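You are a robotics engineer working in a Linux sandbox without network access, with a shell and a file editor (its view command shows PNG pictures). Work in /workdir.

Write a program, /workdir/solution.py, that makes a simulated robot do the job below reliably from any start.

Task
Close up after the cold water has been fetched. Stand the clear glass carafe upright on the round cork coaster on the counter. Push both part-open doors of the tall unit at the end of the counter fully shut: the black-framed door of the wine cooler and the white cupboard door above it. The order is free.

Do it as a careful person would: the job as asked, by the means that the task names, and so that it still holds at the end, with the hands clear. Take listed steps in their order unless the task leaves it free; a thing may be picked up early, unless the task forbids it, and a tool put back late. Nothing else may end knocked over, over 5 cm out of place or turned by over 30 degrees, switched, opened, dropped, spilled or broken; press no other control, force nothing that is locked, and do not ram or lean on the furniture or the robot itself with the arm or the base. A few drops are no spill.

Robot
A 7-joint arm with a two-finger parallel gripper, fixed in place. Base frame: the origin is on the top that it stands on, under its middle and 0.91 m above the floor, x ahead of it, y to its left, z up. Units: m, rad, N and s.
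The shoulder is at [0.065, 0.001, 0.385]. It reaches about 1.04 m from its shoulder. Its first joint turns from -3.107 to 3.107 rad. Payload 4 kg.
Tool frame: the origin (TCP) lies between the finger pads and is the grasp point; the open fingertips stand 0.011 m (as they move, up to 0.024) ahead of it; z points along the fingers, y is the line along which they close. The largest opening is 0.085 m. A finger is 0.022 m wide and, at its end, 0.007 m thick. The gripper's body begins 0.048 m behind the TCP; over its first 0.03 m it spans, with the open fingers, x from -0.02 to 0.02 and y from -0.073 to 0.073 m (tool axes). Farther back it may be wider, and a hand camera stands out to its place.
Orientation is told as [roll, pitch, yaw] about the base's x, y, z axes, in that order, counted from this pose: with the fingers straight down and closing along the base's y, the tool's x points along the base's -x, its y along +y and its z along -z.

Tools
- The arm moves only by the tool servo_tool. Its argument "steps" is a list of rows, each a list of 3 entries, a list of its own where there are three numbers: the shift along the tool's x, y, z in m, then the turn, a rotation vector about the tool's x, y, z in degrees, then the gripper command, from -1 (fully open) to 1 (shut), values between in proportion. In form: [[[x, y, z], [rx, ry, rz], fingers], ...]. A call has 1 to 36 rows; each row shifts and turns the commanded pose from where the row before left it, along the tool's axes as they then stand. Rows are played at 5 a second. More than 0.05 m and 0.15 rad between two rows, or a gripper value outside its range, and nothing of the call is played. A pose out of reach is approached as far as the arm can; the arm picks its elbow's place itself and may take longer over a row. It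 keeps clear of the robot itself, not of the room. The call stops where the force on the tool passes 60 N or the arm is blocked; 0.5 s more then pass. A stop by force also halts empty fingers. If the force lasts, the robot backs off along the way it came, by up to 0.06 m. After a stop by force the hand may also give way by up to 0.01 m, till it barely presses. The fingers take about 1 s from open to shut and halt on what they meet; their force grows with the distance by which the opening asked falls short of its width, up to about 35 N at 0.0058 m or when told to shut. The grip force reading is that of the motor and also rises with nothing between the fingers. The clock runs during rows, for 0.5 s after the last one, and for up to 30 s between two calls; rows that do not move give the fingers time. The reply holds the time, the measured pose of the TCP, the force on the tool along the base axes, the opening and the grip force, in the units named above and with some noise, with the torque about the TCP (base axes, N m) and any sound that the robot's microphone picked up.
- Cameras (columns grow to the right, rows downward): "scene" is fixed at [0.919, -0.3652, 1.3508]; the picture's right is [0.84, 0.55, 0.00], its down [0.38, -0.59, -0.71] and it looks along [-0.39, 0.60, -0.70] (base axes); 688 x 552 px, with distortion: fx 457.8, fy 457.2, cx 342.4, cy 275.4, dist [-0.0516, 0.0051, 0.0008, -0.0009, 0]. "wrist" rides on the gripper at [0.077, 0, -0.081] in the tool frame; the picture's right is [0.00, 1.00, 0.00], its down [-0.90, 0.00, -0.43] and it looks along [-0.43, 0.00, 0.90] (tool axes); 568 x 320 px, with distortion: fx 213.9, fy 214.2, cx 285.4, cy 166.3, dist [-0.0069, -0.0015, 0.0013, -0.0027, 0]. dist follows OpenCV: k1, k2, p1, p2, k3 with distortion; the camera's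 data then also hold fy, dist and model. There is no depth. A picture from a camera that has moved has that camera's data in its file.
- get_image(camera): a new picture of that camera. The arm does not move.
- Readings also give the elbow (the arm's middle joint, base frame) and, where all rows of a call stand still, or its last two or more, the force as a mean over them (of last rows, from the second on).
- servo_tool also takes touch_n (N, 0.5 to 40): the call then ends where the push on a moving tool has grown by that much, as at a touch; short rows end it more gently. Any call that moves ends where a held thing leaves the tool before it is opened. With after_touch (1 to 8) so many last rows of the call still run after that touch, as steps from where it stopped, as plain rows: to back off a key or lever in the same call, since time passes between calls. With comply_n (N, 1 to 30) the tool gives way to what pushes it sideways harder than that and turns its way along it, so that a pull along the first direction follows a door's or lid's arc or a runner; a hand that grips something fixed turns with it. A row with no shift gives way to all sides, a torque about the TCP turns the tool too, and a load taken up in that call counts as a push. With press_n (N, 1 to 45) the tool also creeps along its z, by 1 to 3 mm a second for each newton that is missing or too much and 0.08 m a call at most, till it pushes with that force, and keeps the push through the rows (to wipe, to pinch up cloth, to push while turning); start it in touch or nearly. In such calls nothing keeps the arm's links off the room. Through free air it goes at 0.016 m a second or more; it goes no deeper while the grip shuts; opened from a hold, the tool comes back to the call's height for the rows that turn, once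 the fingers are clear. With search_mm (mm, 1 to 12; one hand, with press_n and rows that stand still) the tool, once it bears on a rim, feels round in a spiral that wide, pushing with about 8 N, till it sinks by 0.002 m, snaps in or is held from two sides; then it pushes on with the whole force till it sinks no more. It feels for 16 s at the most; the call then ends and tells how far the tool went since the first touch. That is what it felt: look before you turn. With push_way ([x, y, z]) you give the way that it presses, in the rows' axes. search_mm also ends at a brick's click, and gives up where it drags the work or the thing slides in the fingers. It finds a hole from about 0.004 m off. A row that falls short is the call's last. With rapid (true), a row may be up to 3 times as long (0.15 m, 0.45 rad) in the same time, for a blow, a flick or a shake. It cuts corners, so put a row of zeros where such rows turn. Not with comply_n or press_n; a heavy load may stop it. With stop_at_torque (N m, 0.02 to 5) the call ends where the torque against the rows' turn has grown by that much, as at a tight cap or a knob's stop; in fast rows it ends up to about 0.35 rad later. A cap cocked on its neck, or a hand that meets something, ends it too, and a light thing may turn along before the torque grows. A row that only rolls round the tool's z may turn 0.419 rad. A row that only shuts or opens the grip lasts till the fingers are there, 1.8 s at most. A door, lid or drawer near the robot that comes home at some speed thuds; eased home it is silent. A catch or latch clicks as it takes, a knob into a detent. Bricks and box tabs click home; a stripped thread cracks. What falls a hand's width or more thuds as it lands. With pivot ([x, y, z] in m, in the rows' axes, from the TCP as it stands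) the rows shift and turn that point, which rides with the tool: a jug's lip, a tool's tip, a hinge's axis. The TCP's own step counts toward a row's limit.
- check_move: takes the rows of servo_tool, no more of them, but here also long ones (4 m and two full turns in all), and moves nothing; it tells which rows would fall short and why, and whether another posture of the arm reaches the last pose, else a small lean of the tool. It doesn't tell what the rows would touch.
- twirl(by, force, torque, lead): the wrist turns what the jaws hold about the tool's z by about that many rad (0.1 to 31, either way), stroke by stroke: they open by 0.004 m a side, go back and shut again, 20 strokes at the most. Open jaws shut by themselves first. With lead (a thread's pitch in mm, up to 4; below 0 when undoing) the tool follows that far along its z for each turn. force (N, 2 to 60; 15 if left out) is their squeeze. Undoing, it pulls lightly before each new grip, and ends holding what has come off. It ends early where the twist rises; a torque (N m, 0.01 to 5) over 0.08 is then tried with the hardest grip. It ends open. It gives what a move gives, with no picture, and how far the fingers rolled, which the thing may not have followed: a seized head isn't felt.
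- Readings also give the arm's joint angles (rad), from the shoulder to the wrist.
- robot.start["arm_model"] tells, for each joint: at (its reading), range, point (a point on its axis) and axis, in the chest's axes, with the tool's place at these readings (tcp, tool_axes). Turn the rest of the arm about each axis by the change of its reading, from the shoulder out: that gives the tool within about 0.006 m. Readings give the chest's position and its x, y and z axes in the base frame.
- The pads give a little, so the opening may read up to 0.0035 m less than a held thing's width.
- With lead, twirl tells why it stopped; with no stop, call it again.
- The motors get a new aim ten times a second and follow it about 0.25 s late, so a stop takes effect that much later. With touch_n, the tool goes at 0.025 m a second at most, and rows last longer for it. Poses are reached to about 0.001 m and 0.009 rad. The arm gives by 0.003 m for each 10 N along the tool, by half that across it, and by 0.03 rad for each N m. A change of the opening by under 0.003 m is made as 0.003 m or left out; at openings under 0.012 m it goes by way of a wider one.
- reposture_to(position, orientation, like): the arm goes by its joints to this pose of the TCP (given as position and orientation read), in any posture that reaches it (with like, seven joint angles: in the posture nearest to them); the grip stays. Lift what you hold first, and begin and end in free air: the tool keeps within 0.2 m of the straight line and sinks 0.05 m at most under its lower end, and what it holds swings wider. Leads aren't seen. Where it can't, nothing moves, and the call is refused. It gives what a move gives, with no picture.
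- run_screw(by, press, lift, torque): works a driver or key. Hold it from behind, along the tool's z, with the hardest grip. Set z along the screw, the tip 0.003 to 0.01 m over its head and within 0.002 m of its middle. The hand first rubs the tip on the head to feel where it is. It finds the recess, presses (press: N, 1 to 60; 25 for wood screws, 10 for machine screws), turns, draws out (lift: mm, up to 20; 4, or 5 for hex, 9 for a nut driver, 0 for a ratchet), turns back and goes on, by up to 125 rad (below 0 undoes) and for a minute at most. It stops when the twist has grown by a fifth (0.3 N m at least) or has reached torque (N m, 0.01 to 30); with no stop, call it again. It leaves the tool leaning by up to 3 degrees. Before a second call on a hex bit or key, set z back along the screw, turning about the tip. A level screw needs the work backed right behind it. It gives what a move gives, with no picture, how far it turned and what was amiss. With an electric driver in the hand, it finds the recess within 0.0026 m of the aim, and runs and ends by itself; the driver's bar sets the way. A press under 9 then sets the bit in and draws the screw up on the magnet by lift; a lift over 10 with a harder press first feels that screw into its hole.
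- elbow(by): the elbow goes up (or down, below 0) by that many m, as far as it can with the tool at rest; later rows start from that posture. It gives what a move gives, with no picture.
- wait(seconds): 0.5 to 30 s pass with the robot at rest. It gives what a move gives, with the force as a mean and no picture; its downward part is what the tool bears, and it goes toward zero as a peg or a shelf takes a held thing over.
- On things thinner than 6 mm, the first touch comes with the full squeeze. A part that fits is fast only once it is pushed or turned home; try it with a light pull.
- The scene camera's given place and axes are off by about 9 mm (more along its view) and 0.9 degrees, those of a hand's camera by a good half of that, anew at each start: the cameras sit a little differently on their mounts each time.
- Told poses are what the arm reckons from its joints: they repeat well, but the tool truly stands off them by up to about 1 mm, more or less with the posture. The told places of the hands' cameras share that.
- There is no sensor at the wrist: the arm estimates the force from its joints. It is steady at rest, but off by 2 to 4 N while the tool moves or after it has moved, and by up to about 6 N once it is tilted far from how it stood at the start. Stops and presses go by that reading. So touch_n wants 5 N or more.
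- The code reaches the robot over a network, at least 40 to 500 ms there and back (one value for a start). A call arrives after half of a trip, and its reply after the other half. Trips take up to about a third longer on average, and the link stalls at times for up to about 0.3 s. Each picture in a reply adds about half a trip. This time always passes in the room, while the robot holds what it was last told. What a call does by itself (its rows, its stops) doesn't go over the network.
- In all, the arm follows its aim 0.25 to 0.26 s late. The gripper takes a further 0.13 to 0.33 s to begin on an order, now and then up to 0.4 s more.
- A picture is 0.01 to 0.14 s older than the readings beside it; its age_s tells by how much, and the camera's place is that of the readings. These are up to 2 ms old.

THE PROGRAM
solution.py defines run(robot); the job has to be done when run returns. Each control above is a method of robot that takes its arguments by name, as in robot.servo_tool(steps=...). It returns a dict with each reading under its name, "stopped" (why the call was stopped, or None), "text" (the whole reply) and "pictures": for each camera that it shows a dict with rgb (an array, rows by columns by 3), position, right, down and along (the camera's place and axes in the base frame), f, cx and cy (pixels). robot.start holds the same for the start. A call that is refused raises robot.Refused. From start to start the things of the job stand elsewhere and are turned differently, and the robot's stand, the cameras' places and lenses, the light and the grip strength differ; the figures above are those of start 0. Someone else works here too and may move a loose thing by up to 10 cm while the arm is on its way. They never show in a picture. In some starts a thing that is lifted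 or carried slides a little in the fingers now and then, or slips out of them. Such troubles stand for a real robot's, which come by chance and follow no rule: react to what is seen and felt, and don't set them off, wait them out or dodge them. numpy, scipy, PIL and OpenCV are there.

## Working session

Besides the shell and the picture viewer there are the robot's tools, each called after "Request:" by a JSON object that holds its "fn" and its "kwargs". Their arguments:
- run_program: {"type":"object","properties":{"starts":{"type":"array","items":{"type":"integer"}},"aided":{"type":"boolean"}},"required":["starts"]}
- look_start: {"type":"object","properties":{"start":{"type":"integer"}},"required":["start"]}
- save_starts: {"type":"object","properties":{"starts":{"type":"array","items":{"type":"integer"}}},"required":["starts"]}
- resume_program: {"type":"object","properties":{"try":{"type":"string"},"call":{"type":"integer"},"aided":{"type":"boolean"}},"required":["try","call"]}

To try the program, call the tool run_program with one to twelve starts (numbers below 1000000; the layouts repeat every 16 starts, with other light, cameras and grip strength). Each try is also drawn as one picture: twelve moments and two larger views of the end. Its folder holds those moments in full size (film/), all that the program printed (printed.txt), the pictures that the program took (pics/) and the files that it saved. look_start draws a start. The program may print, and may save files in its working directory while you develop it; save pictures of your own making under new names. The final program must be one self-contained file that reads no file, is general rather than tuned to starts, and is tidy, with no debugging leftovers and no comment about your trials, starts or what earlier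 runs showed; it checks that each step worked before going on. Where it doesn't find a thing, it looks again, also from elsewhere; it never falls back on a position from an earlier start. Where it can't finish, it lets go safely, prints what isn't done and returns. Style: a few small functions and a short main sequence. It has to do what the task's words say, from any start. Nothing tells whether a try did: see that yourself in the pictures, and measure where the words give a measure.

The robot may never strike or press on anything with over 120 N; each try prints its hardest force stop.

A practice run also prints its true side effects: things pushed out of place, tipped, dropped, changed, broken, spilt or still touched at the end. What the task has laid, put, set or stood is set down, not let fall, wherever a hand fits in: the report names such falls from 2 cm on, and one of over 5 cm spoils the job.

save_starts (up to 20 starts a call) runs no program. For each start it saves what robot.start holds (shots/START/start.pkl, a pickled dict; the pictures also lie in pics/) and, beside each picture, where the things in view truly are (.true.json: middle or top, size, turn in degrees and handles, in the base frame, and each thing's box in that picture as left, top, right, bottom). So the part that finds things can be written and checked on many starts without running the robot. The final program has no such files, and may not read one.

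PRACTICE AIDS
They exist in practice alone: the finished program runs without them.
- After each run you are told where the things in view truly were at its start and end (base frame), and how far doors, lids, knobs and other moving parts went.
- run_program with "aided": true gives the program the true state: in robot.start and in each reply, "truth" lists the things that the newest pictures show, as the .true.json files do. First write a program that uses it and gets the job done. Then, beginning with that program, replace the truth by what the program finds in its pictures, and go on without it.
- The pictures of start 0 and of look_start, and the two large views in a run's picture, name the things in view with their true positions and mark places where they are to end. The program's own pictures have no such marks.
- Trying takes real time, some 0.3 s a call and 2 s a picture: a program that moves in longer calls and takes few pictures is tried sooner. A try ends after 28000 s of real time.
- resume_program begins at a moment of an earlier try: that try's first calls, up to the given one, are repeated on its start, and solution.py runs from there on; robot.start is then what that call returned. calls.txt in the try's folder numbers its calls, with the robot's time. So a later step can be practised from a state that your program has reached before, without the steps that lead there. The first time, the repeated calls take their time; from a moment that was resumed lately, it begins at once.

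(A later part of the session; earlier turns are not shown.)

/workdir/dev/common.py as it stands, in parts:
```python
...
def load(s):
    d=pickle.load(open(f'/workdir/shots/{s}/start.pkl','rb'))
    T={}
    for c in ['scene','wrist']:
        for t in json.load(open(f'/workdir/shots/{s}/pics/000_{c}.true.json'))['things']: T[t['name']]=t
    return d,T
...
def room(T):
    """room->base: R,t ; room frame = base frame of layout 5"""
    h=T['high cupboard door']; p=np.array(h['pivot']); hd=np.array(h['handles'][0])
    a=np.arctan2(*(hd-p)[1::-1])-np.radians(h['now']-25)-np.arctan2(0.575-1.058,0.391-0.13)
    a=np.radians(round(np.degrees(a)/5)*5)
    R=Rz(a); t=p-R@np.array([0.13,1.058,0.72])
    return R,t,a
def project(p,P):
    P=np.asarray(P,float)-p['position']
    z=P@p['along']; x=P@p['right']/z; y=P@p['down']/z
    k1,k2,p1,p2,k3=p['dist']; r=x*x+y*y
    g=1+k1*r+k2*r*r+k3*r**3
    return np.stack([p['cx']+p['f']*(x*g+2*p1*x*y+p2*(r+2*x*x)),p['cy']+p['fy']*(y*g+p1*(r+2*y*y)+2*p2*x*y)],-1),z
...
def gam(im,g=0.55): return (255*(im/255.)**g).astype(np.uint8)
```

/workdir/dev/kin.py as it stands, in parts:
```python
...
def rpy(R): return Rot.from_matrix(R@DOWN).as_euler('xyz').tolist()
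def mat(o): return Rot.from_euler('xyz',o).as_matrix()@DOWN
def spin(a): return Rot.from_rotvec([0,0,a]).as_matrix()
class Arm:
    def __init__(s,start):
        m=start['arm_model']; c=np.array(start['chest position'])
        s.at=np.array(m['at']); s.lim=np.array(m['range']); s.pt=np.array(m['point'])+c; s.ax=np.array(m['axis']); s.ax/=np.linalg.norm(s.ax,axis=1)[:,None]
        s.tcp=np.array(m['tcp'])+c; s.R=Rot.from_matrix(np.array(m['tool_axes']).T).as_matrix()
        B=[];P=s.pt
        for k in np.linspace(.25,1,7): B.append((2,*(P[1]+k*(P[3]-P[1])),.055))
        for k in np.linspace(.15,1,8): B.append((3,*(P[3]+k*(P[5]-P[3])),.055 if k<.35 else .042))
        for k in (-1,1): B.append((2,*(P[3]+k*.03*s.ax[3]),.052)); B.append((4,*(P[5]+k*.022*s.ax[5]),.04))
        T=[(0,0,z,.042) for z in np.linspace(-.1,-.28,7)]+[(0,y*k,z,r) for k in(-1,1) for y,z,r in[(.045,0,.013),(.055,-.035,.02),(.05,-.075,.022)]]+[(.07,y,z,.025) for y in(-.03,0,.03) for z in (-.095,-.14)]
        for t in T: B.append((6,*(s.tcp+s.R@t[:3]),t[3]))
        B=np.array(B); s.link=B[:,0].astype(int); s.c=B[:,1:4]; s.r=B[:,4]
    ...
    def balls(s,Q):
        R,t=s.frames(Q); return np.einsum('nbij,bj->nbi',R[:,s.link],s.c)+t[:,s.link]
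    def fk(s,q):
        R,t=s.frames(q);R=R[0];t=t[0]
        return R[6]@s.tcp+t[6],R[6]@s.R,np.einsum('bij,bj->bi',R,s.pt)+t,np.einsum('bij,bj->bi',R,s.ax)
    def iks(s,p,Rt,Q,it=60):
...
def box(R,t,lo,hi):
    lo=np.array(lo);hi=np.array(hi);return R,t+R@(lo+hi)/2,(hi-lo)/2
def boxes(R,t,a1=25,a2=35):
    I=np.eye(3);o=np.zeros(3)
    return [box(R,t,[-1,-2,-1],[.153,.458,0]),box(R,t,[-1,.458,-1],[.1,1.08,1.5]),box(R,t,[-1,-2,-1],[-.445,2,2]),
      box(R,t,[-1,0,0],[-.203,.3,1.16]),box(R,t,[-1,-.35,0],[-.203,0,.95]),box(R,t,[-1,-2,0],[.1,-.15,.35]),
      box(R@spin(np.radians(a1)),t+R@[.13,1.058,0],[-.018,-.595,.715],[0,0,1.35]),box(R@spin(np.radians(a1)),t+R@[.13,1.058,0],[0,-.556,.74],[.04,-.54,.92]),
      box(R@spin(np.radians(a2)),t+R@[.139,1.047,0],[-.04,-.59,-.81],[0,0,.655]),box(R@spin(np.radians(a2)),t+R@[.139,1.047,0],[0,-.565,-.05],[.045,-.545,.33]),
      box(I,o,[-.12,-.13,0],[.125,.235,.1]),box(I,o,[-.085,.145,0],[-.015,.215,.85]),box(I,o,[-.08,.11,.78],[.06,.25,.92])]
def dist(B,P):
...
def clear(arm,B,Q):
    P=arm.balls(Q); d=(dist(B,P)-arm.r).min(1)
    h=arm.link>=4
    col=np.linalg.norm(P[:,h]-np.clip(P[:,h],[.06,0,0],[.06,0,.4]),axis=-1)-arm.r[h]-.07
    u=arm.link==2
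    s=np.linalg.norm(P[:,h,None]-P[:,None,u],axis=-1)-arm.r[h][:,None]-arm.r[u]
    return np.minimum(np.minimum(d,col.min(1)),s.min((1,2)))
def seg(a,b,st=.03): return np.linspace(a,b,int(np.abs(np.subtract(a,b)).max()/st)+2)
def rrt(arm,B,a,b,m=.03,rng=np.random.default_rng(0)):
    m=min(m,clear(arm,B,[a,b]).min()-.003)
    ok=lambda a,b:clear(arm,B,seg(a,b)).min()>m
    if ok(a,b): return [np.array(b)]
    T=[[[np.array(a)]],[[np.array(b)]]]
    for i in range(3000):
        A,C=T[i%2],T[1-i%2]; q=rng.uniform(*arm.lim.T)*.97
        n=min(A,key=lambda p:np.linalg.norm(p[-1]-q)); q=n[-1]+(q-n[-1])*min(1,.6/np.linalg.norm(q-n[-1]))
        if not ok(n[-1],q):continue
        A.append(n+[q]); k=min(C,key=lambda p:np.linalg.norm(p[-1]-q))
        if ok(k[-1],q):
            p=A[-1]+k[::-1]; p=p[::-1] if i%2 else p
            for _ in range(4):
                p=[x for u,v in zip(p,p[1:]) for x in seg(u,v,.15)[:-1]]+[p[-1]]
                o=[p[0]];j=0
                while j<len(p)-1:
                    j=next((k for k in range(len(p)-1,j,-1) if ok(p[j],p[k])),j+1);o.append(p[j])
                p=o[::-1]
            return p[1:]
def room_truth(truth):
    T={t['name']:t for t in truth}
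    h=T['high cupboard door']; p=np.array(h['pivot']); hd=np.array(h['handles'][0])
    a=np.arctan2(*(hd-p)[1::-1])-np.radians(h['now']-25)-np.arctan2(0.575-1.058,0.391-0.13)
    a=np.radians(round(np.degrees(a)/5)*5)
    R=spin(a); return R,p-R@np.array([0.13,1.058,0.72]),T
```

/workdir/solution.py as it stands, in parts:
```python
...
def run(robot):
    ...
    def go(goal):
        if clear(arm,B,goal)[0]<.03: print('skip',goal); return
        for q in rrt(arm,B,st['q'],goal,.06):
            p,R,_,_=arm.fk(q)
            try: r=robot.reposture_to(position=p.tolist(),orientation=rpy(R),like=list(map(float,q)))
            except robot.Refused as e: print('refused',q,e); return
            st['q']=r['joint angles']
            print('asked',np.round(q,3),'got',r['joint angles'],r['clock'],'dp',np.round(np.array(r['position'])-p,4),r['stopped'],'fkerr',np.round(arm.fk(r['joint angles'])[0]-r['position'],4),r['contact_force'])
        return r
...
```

View /workdir/runs/002_start0/film.png

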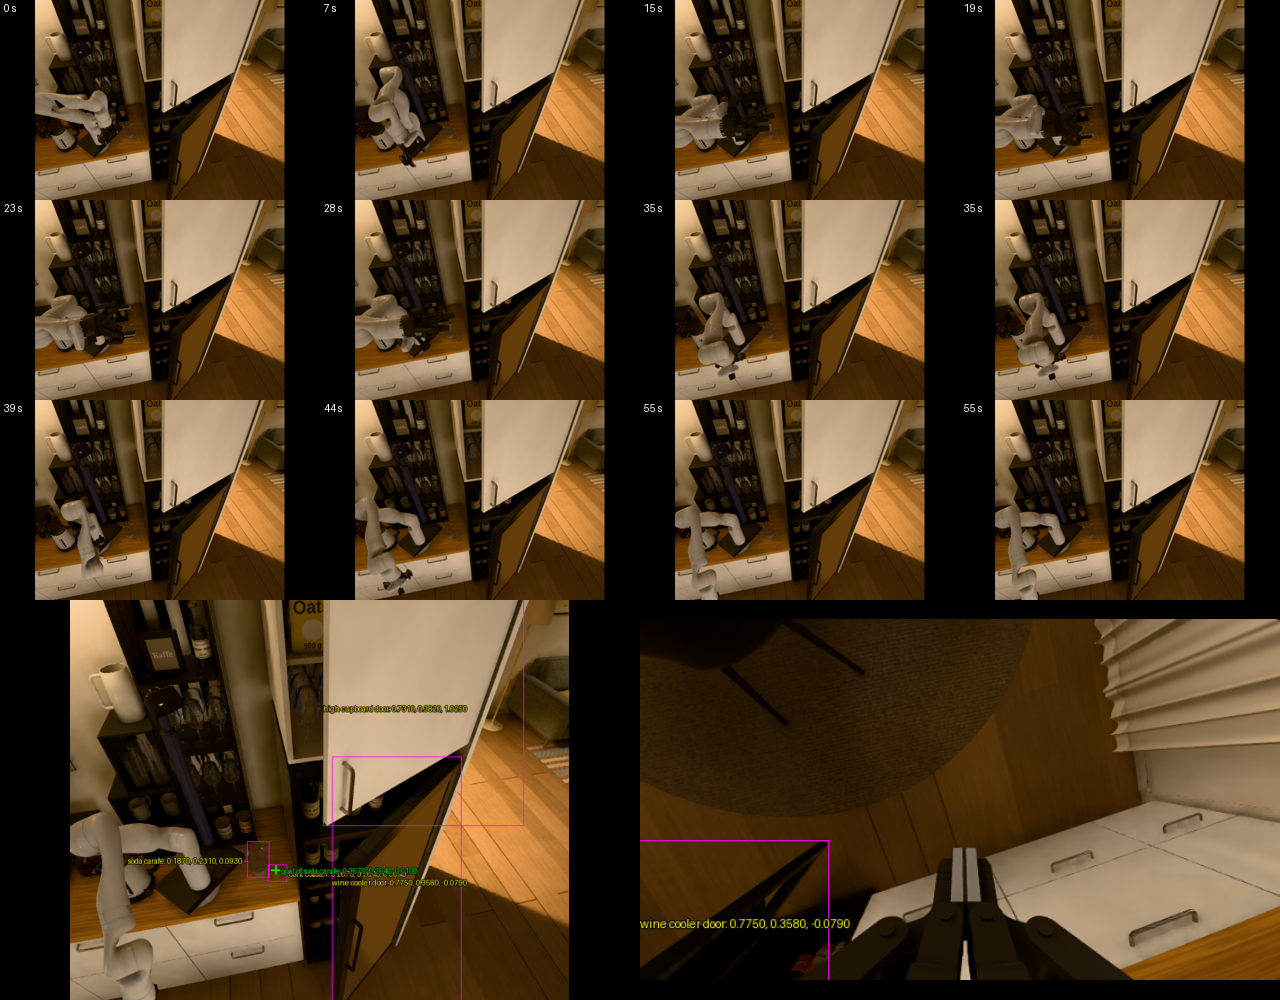

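```bash
cd /workdir/dev; cat > d.py <<'E'
from common import *; from kin import *
d,T=load(0); arm=Arm(d);R,t,_=room(T);B=boxes(R,t)
log=pickle.load(open('../runs/002_start0/log.pkl','rb'))
ims=[]
for r in log[:4]:
    p=r['pictures']['scene']; Rt=mat(r['orientation']); o=np.array(r['position'])
    v=o-Rt[:,2]*.1-p['position']; w=np.cross(Rt[:,2],v); w/=np.linalg.norm(w); print('lateral in tool',(Rt.T@w).round(2))
    Z,W=np.meshgrid(np.arange(-.36,.04,.0005),np.arange(-.14,.14,.0005))
    uv,_=project(p,o+Z[...,None]*Rt[:,2]+W[...,None]*w)
    im=np.ascontiguousarray(gam(cv2.remap(p['rgb'],uv[...,0].astype('f'),uv[...,1].astype('f'),cv2.INTER_CUBIC)[:,:,::-1],.45))
    for z in np.arange(-.35,.04,.05):
        for y in np.arange(-.1,.11,.05): cv2.drawMarker(im,(round((z+.36)/.0005),round((y+.14)/.0005)),(0,255,0),0,8)
    ims.append(im)
cv2.imwrite('z.png',np.vstack([np.hstack(ims[:2]),np.hstack(ims[2:])]))
def wire(p,B,k=2):
    im=cv2.resize(gam(p['rgb'][:,:,::-1],.5),None,fx=k,fy=k,interpolation=cv2.INTER_CUBIC)
    for R,c,h in B:
        for a in range(3):
            for s1 in(-1,1):
                for s2 in(-1,1):
                    e=np.zeros((int(h[a]*200)+2,3));e[:,a]=np.linspace(-1,1,len(e));e[:,(a+1)%3]=s1;e[:,(a+2)%3]=s2
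                    P=c+(e*h)@R.T; uv,z=project(p,P); ok=z>.45*np.linalg.norm(P-p['position'],axis=1)
                    for u in uv[ok]: cv2.circle(im,(int((u[0]+.5)*k),int((u[1]+.5)*k)),1,(0,255,0),-1)
    return im
cv2.imwrite('z2.png',np.vstack([wire(log[i]['pictures']['wrist'],B) for i in (5,7)]))
E
python3 d.py
```

```text
Traceback (most recent call last):
  File "/workdir/dev/d.py", line 6, in <module>
    p=r['pictures']['scene']; Rt=mat(r['orientation']); o=np.array(r['position'])
                                     ~^^^^^^^^^^^^^^^
KeyError: 'orientation'
```

View /workdir/dev/z.png

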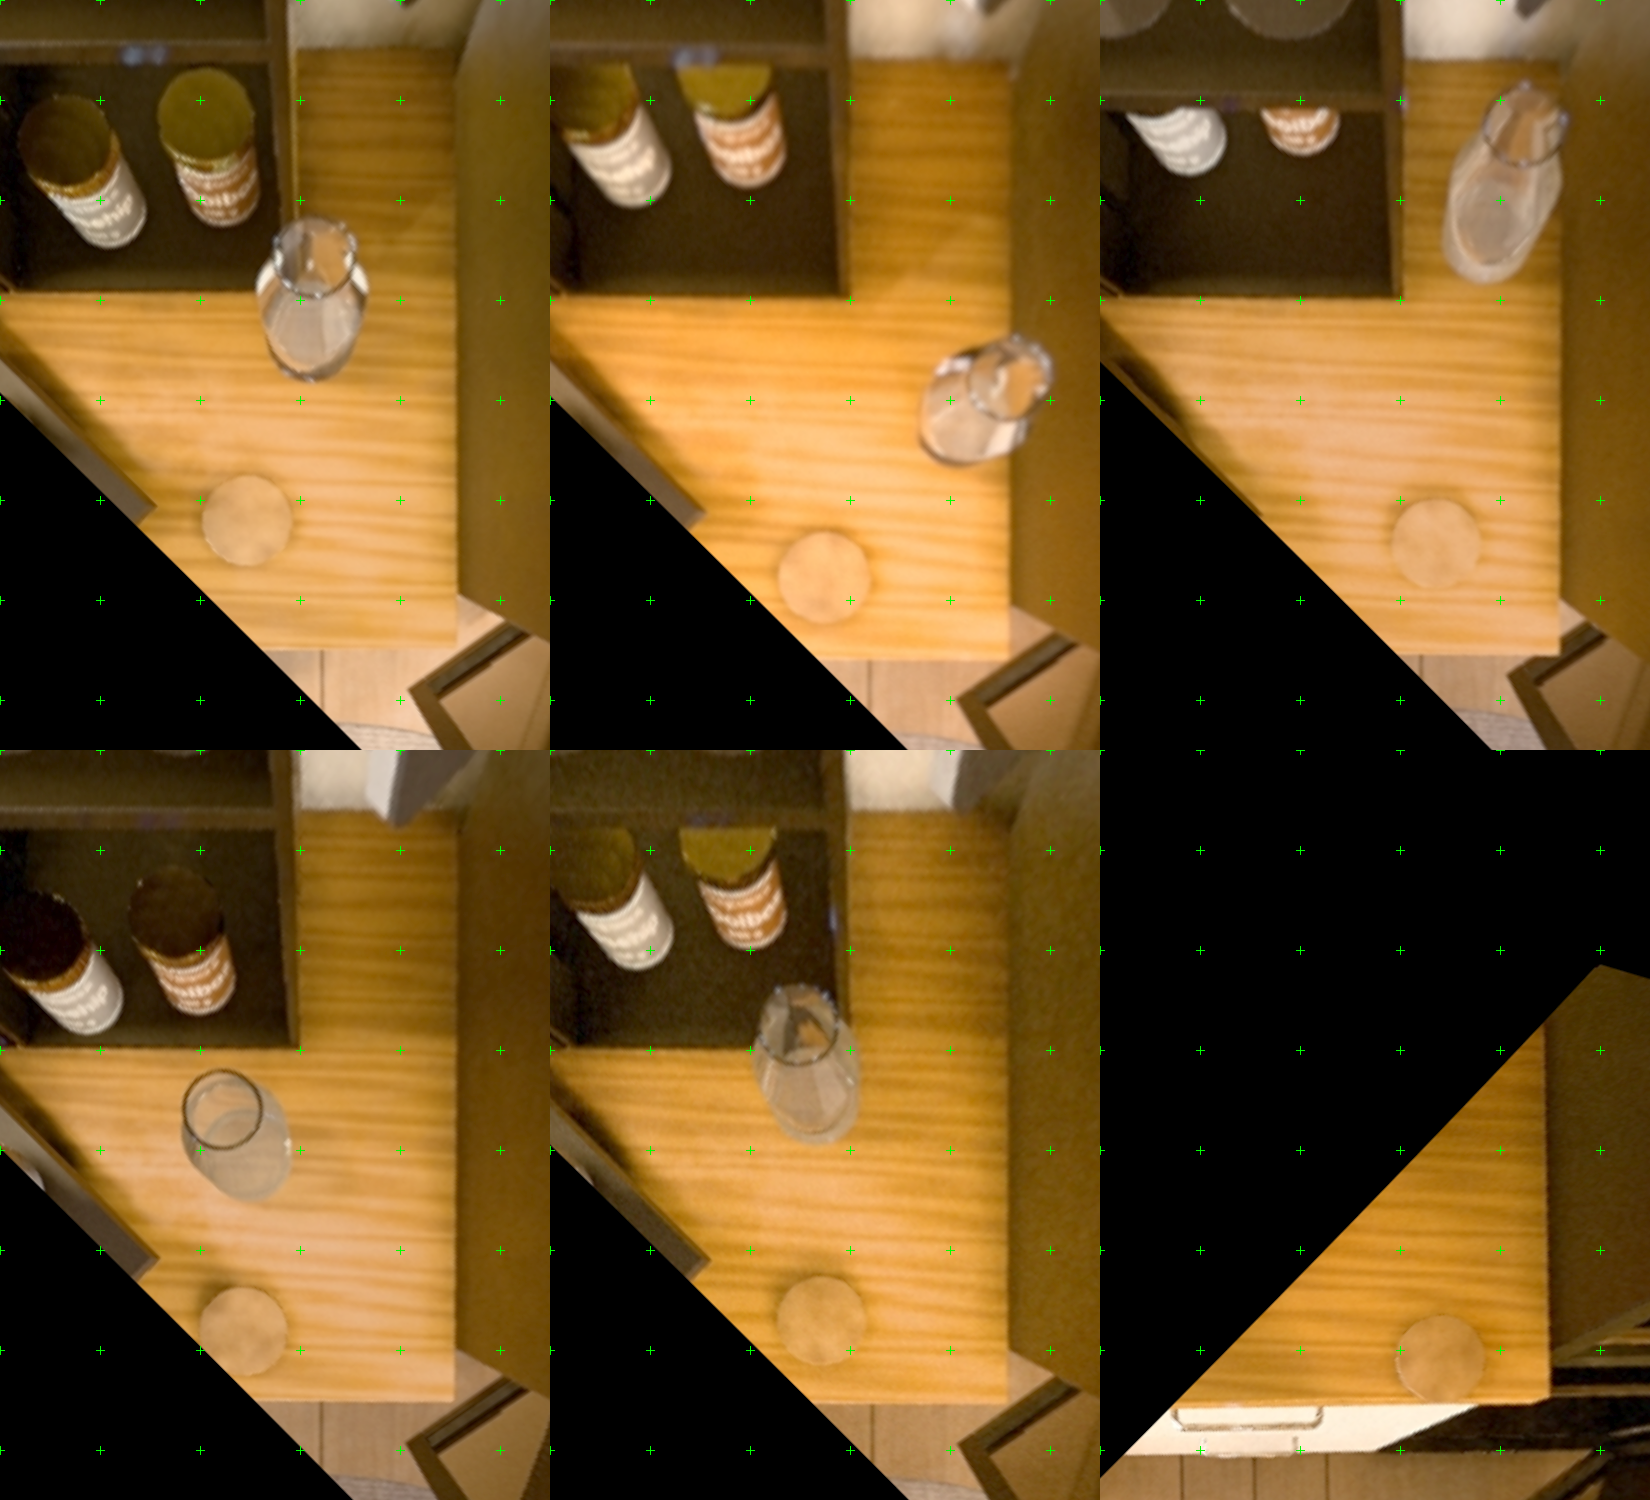

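View /workdir/dev/z2.png

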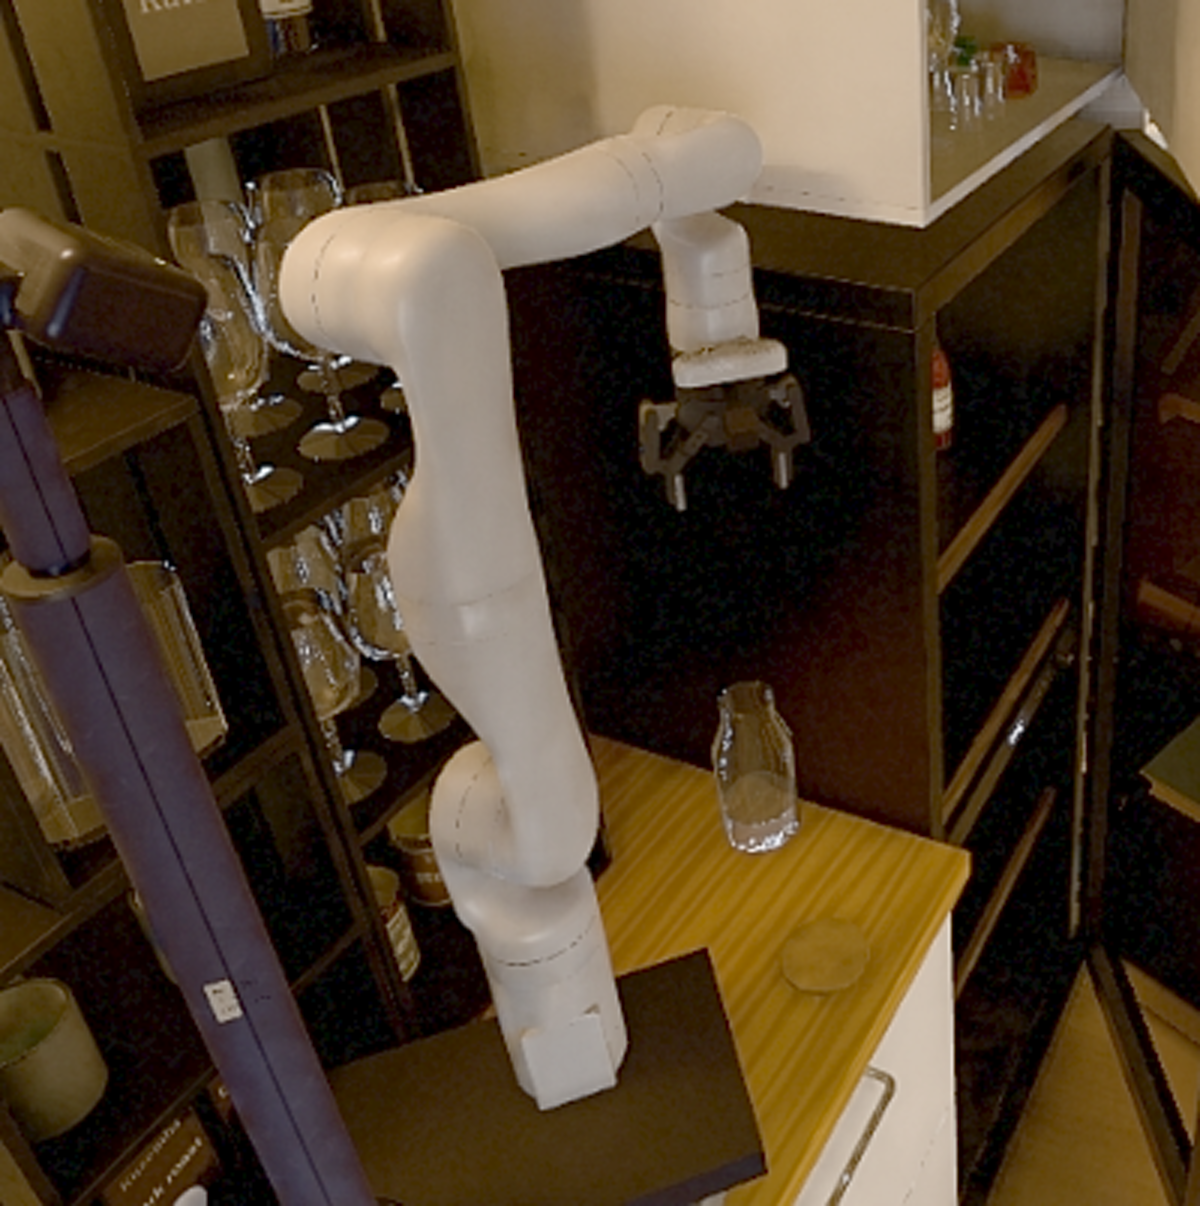

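```bash
cd /workdir/dev; python3 - <<'E'
s=open('d.py').read()
s=s.replace("for r in log[:4]:","print(log[0]['text'],log[0].keys())\nfor r,q in zip(log,[[-0.763, 0.501, -0.035, 0.595, -1.541, 1.389, 1.566],[-0.768, 0.499, -0.047, 0.604, -1.538, 1.386, 0.789],[-0.771, 0.506, -0.058, 0.592, -1.531, 1.388, -0.003],[-0.775, 0.503, -0.072, 0.592, -1.517, 1.382, -1.574]]):").replace("Rt=mat(r['orientation']); o=np.array(r['position'])","o,Rt,_,_=arm.fk(q)")
open('d.py','w').write(s)
E
python3 d.py && echo ok
```

```text
taken dict_keys(['stopped', 'text', 'taken', 'truth', 'pictures'])
lateral in tool [ 0.91 -0.41  0.  ]
lateral in tool [ 0.35 -0.94 -0.  ]
lateral in tool [-0.41 -0.91  0.  ]
lateral in tool [-0.91  0.41  0.  ]
ok
```

View /workdir/dev/z.png

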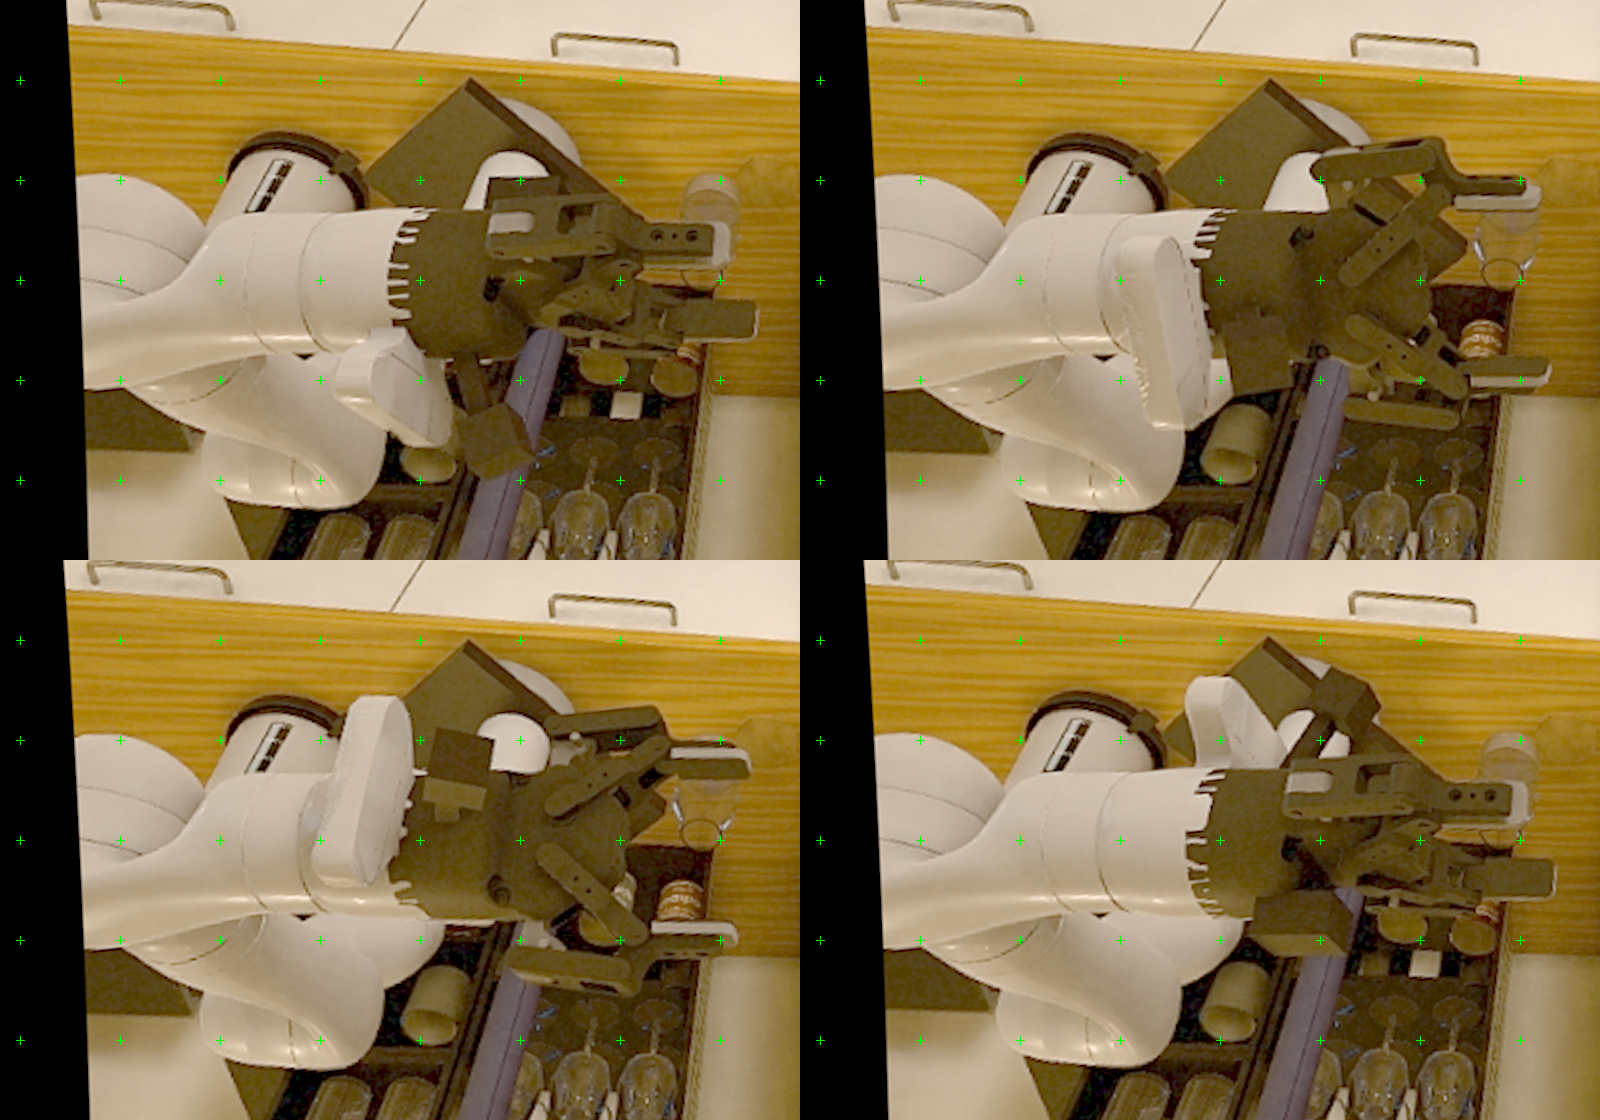

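View /workdir/dev/z2.png

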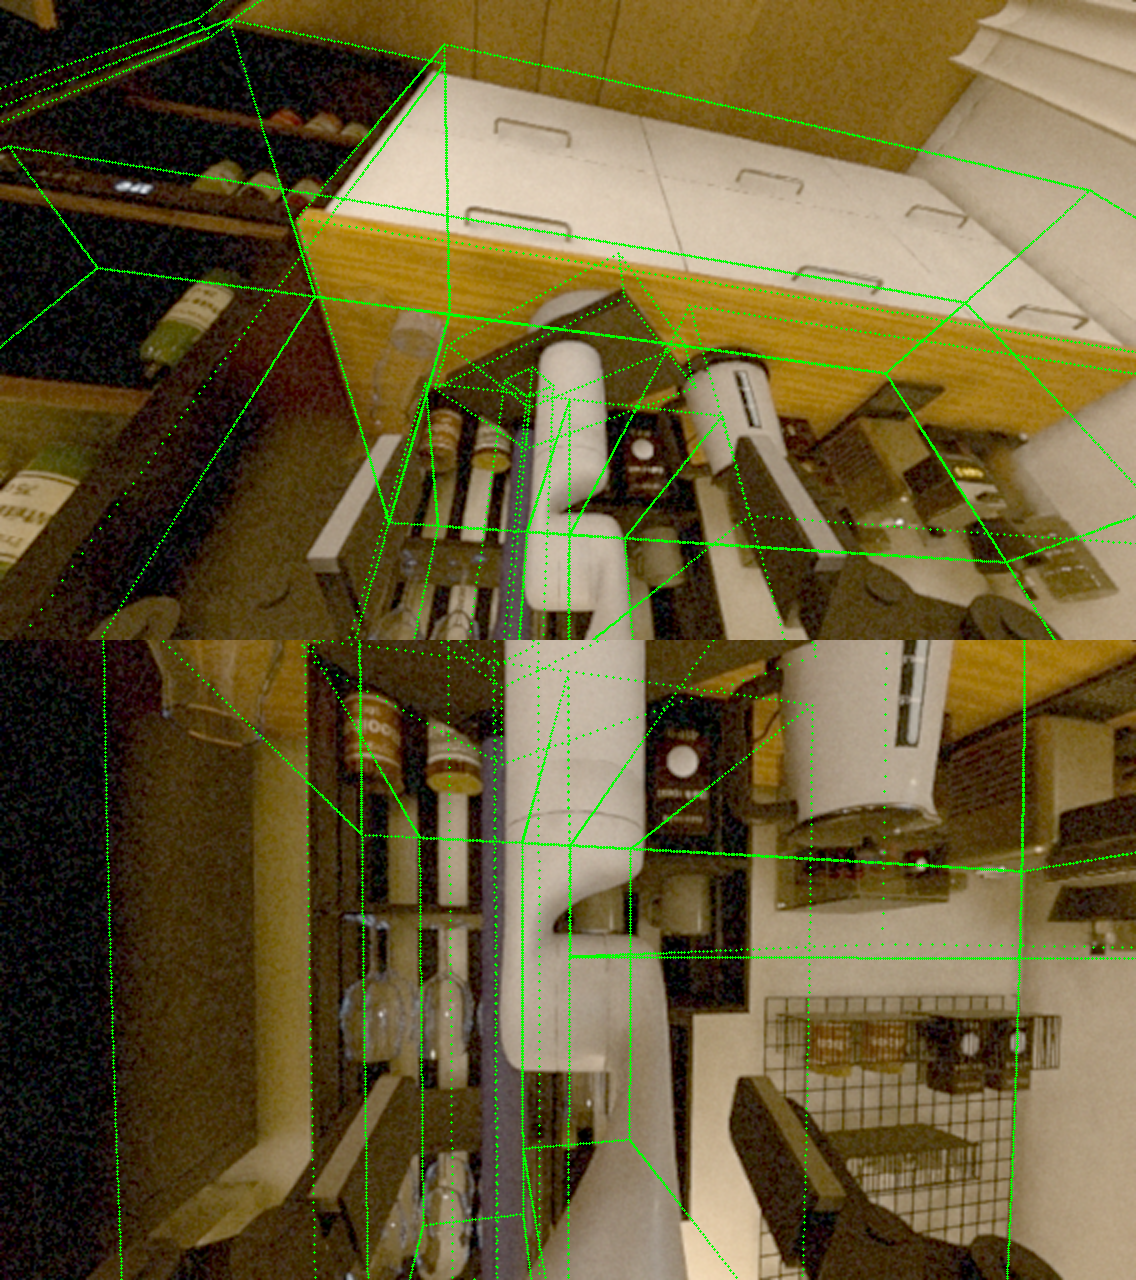

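```bash
cd /workdir; python3 - <<'E'
s=open('dev/kin.py').read()
a=s.index("        T=[(0,0,z,.042)"); b=s.index("        for t in T:")
s=s[:a]+"""        T=[(0,0,z,.038) for z in np.linspace(-.1,-.28,9)]+[(x,y*k,z,r) for k in(-1,1) for x,y,z,r in[(0,.047,0,.012),(.008,.067,-.037,.007),(-.008,.067,-.037,.007),(.008,.062,-.085,.007),(-.008,.062,-.085,.007),(.087,.005,-.092,.016),(.056,.032,-.155,.017),(-.044,.009,-.09,.008),(-.044,.009,-.112,.008)]]
"""+s[b:]
s=s.replace("box(I,o,[-.08,.11,.78],[.06,.25,.92])","box(I,o,[-.08,.12,.79],[.045,.24,.91])")
s+='''
def look_poses(arm,B,eye,at,rolls,rng,n=30):
    CAM=np.array([[0,1,0],[-.9022,0,-.4313],[-.4313,0,.9022]]).T
    z=(at-eye)/np.linalg.norm(at-eye); x=np.cross(z,B[0][0][:,1]); x/=np.linalg.norm(x)
    C=np.c_[x,np.cross(z,x),z]
    Rs=np.repeat([C@spin(a)@CAM.T for a in rolls],n,0); ps=eye-Rs@[.077,0,-.081]
    Q,e=arm.iks(ps,Rs,rng.uniform(*arm.lim.T,(len(Rs),7))*.9)
    Q=Q[(e<1e-3)&((Q>arm.lim[:,0]+.1)&(Q<arm.lim[:,1]-.1)).all(1)]
    return Q,(clear(arm,B,Q) if len(Q) else np.zeros(0))
'''
open('dev/kin.py','w').write(s)
E
cat > dev/survey.py <<'E'
VIEWS=[((.2,.33,.5),(-.08,.33,0),(-90,)),((.02,.33,.48),(-.12,.33,0),(90,)),((.02,.33,.48),(-.12,.33,0),(0,180)),((-.05,.37,.4),(-.2,.37,0),range(0,360,30)),((.08,.31,.33),(.04,.3,0),range(0,360,30)),
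 ((.3,.38,.3),(-.2,.38,.15),range(0,360,30)),((.45,.3,.65),(.25,.7,.65),range(0,360,30)),((.2,.3,.7),(.3,.7,.65),range(0,360,30))]
def run(robot):
    arm=Arm(robot.start); log=[]; rng=np.random.default_rng(0)
    R,t,T=room_truth(robot.start['truth']); B=boxes(R,t); B.append(box(R,t,[-.45,.15,0],[.1,.458,.19]))
    st={'q':robot.start['joint angles']}
    def go(goal):
        for q in rrt(arm,B,st['q'],goal,.04):
          for q in seg(st['q'],q,1.0)[1:]:
            p,R,_,_=arm.fk(q)
            try: r=robot.reposture_to(position=p.tolist(),orientation=rpy(R),like=list(map(float,q)))
            except robot.Refused as e: print('refused',q,e); return
            st['q']=r['joint angles'];st['r']=r
            print('asked',np.round(q,2),'off',np.round(r['joint angles']-q,2),r['clock'],'dball',np.abs(arm.balls(q)-arm.balls(st['q'])).max().round(3),r['stopped'],r['contact_force'])
        return r
    def pic(c):
        r=robot.get_image(camera=c); log.append({**st['r'],**r}); return r
    V=[(R@e+t,R@a+t,ro) for e,a,ro in VIEWS]
    V+=[(R@[.3,.35,.8]+t,np.array([-.05,.18,.7]),range(0,360,30))]
    for e,a,ro in V:
        Q,c=look_poses(arm,B,e,a,np.radians(ro),rng,360//len(ro))
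        if not len(Q) or c.max()<.02: print('no view',e); continue
        k=np.argmax(np.minimum(c,.05)*100-np.linalg.norm(Q-st['q'],axis=1)); print('view',c[k])
        if go(Q[k]): pic('wrist')
    pic('scene')
    pickle.dump((robot.start,log),open('log.pkl','wb'))
E
cat dev/kin.py dev/survey.py > solution.py
cat > dev/fake.py <<'E'
import sys,time; sys.path.insert(0,'/workdir')
from common import *; import solution as S
class F:
    class Refused(Exception):pass
    def __init__(s,n):
        s.start,T=load(n); s.start['truth']=list(T.values())
    def reposture_to(s,position,orientation,like): return {'joint angles':like,'clock':0,'stopped':None,'contact_force':0}
    def get_image(s,camera): return {}
for n in map(int,sys.argv[1:]):
    t=time.time();S.run(F(n));print(n,time.time()-t)
E
cd dev; python3 fake.py 2 5 6 7| grep -v asked
```

```text
view 0.10058769014153165
view 0.05400000000000028
view 0.09675995102934465
view 0.05668353823690845
view 0.02201627953947358
view 0.1048886227883833
view 0.0742402261484233
view 0.08508614515519877
view 0.05863354125133282
2 3.1544089317321777
view 0.10058769014153146
view 0.041000000000000016Traceback (most recent call last):
  File "/workdir/dev/fake.py", line 10, in <module>
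    t=time.time();S.run(F(n));print(n,time.time()-t)
                  ~~~~~^^^^^^
  File "/workdir/solution.py", line 122, in run
    if go(Q[k]): pic('wrist')
       ~~^^^^^^
  File "/workdir/solution.py", line 106, in go
    for q in rrt(arm,B,st['q'],goal,.04):
             ~~~^^^^^^^^^^^^^^^^^^^^^^^^
TypeError: 'NoneType' object is not iterable
```

```bash
cd /workdir; python3 - <<'E'
s=open('dev/kin.py').read()
a=s.index("def rrt("); b=s.index("def room_truth")
s=s[:a]+'''def rrt(arm,B,a,goals,m=.03,rng=np.random.default_rng(0)):
    from scipy.spatial import cKDTree
    m=min(m,clear(arm,B,np.vstack([a,goals])).min()-.005)
    ok=lambda a,b:clear(arm,B,seg(a,b)).min()>m
    for b in goals:
        if ok(a,b): return [np.array(b)]
    def grow(tree,aims):
        ends=np.array([p[-1] for p in tree]); d,i=cKDTree(ends).query(aims)
        f=np.minimum(1,np.arange(1,21)*.05/(d[:,None]+1e-9))
        Q=ends[i,None]+f[...,None]*(aims-ends[i])[:,None]
        n=np.cumprod(clear(arm,B,Q.reshape(-1,7)).reshape(f.shape)>m,1).sum(1)
        new=[(j,tree[i[j]]+[Q[j,n[j]-1]],f[j,n[j]-1]==1) for j in np.flatnonzero(n)]
        tree+=[p for _,p,_ in new]; return new
    T=[[[np.array(a)]],[[b] for b in goals]]
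    for i in range(600):
        A,C=T[i%2],T[1-i%2]
        aims=np.array([A[k][-1] for k in rng.integers(len(A),size=24)])+rng.normal(0,.5,(24,7))
        aims[:8]=rng.uniform(*arm.lim.T,(8,7)); aims[8:16]=np.array([C[k][-1] for k in rng.integers(len(C),size=8)])+rng.normal(0,.7,(8,7))
        new=grow(A,np.clip(aims,arm.lim[:,0]+.1,arm.lim[:,1]-.1))
        if not new: continue
        for j,k,done in grow(C,np.array([p[-1] for _,p,_ in new])):
          if done:
            p=new[j][1]+k[::-1]; p=p[::-1] if i%2 else p
            for _ in range(4):
                p=[x for u,v in zip(p,p[1:]) for x in seg(u,v,.2)[:-1]]+[p[-1]]
                o=[p[0]];j=0
                while j<len(p)-1:
                    j=next((k for k in range(len(p)-1,j,-1) if ok(p[j],p[k])),j+1);o.append(p[j])
                p=o[::-1]
            print('rrt',i,len(p))
            return p[1:]
'''+s[b:]
open('dev/kin.py','w').write(s)
s=open('dev/survey.py').read()
s=s.replace("""k=np.argmax(np.minimum(c,.05)*100-np.linalg.norm(Q-st['q'],axis=1)); print('view',c[k])
        if go(Q[k])""","""Q=Q[c>min(.045,c.max()-.005)]; Q=Q[np.argsort(np.linalg.norm(Q-st['q'],axis=1))]; print('view',c.max(),len(Q))
        if go(Q)""").replace("goal,.04","goal,.03")
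open('dev/survey.py','w').write(s)
E
cat dev/kin.py dev/survey.py > solution.py;cd dev; python3 fake.py 2 5 6 7| grep -v asked
```

```text
view 0.10058769014153215 77
view 0.05400000000000028 15
rrt 4 3
view 0.09675995102934512 46
view 0.05668353823690845 4
view 0.025284276624507284 24
view 0.10535772259852177 51
view 0.13437173774038846 113
view 0.14258866456181196 70
view 0.05863354125133282 2
2 3.1837093830108643
view 0.1005876901415322 64
view 0.04100000000000013 3
rrt 4 4
no view [0.02 0.33 0.48]
view 0.04461363175071898 6
rrt 2 3
view 0.025284276624507173 14
view 0.10531896914177777 36
rrt 19 4
view 0.12486348255548103 80
view 0.13632291945982794 50
view 0.11765555191438766 2
5 7.178113222122192
view 0.10058769014153193 47
view 0.054000000000000055 61
view 0.10342243081229566 34
view 0.065795143138358 7
rrt 4 4
view 0.025284276624507118 31
view 0.10535772259852139 36
view 0.13437173774038844 82
view 0.13940886901877636 65
no view [ 0.03516025 -0.45957655  0.8       ]
6 3.8841278553009033
view 0.10058769014153217 71
view 0.05400000000000022 12
rrt 3 3
view 0.051112066135643786 4
rrt 3 3
view 0.044528098368656586 1
view 0.025284276624507062 10
rrt 2 3
view 0.10535772259852177 52
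view 0.13437173774038835 115
view 0.14258866456181205 62
view 0.11881220886766376 4
7 4.604406356811523
```

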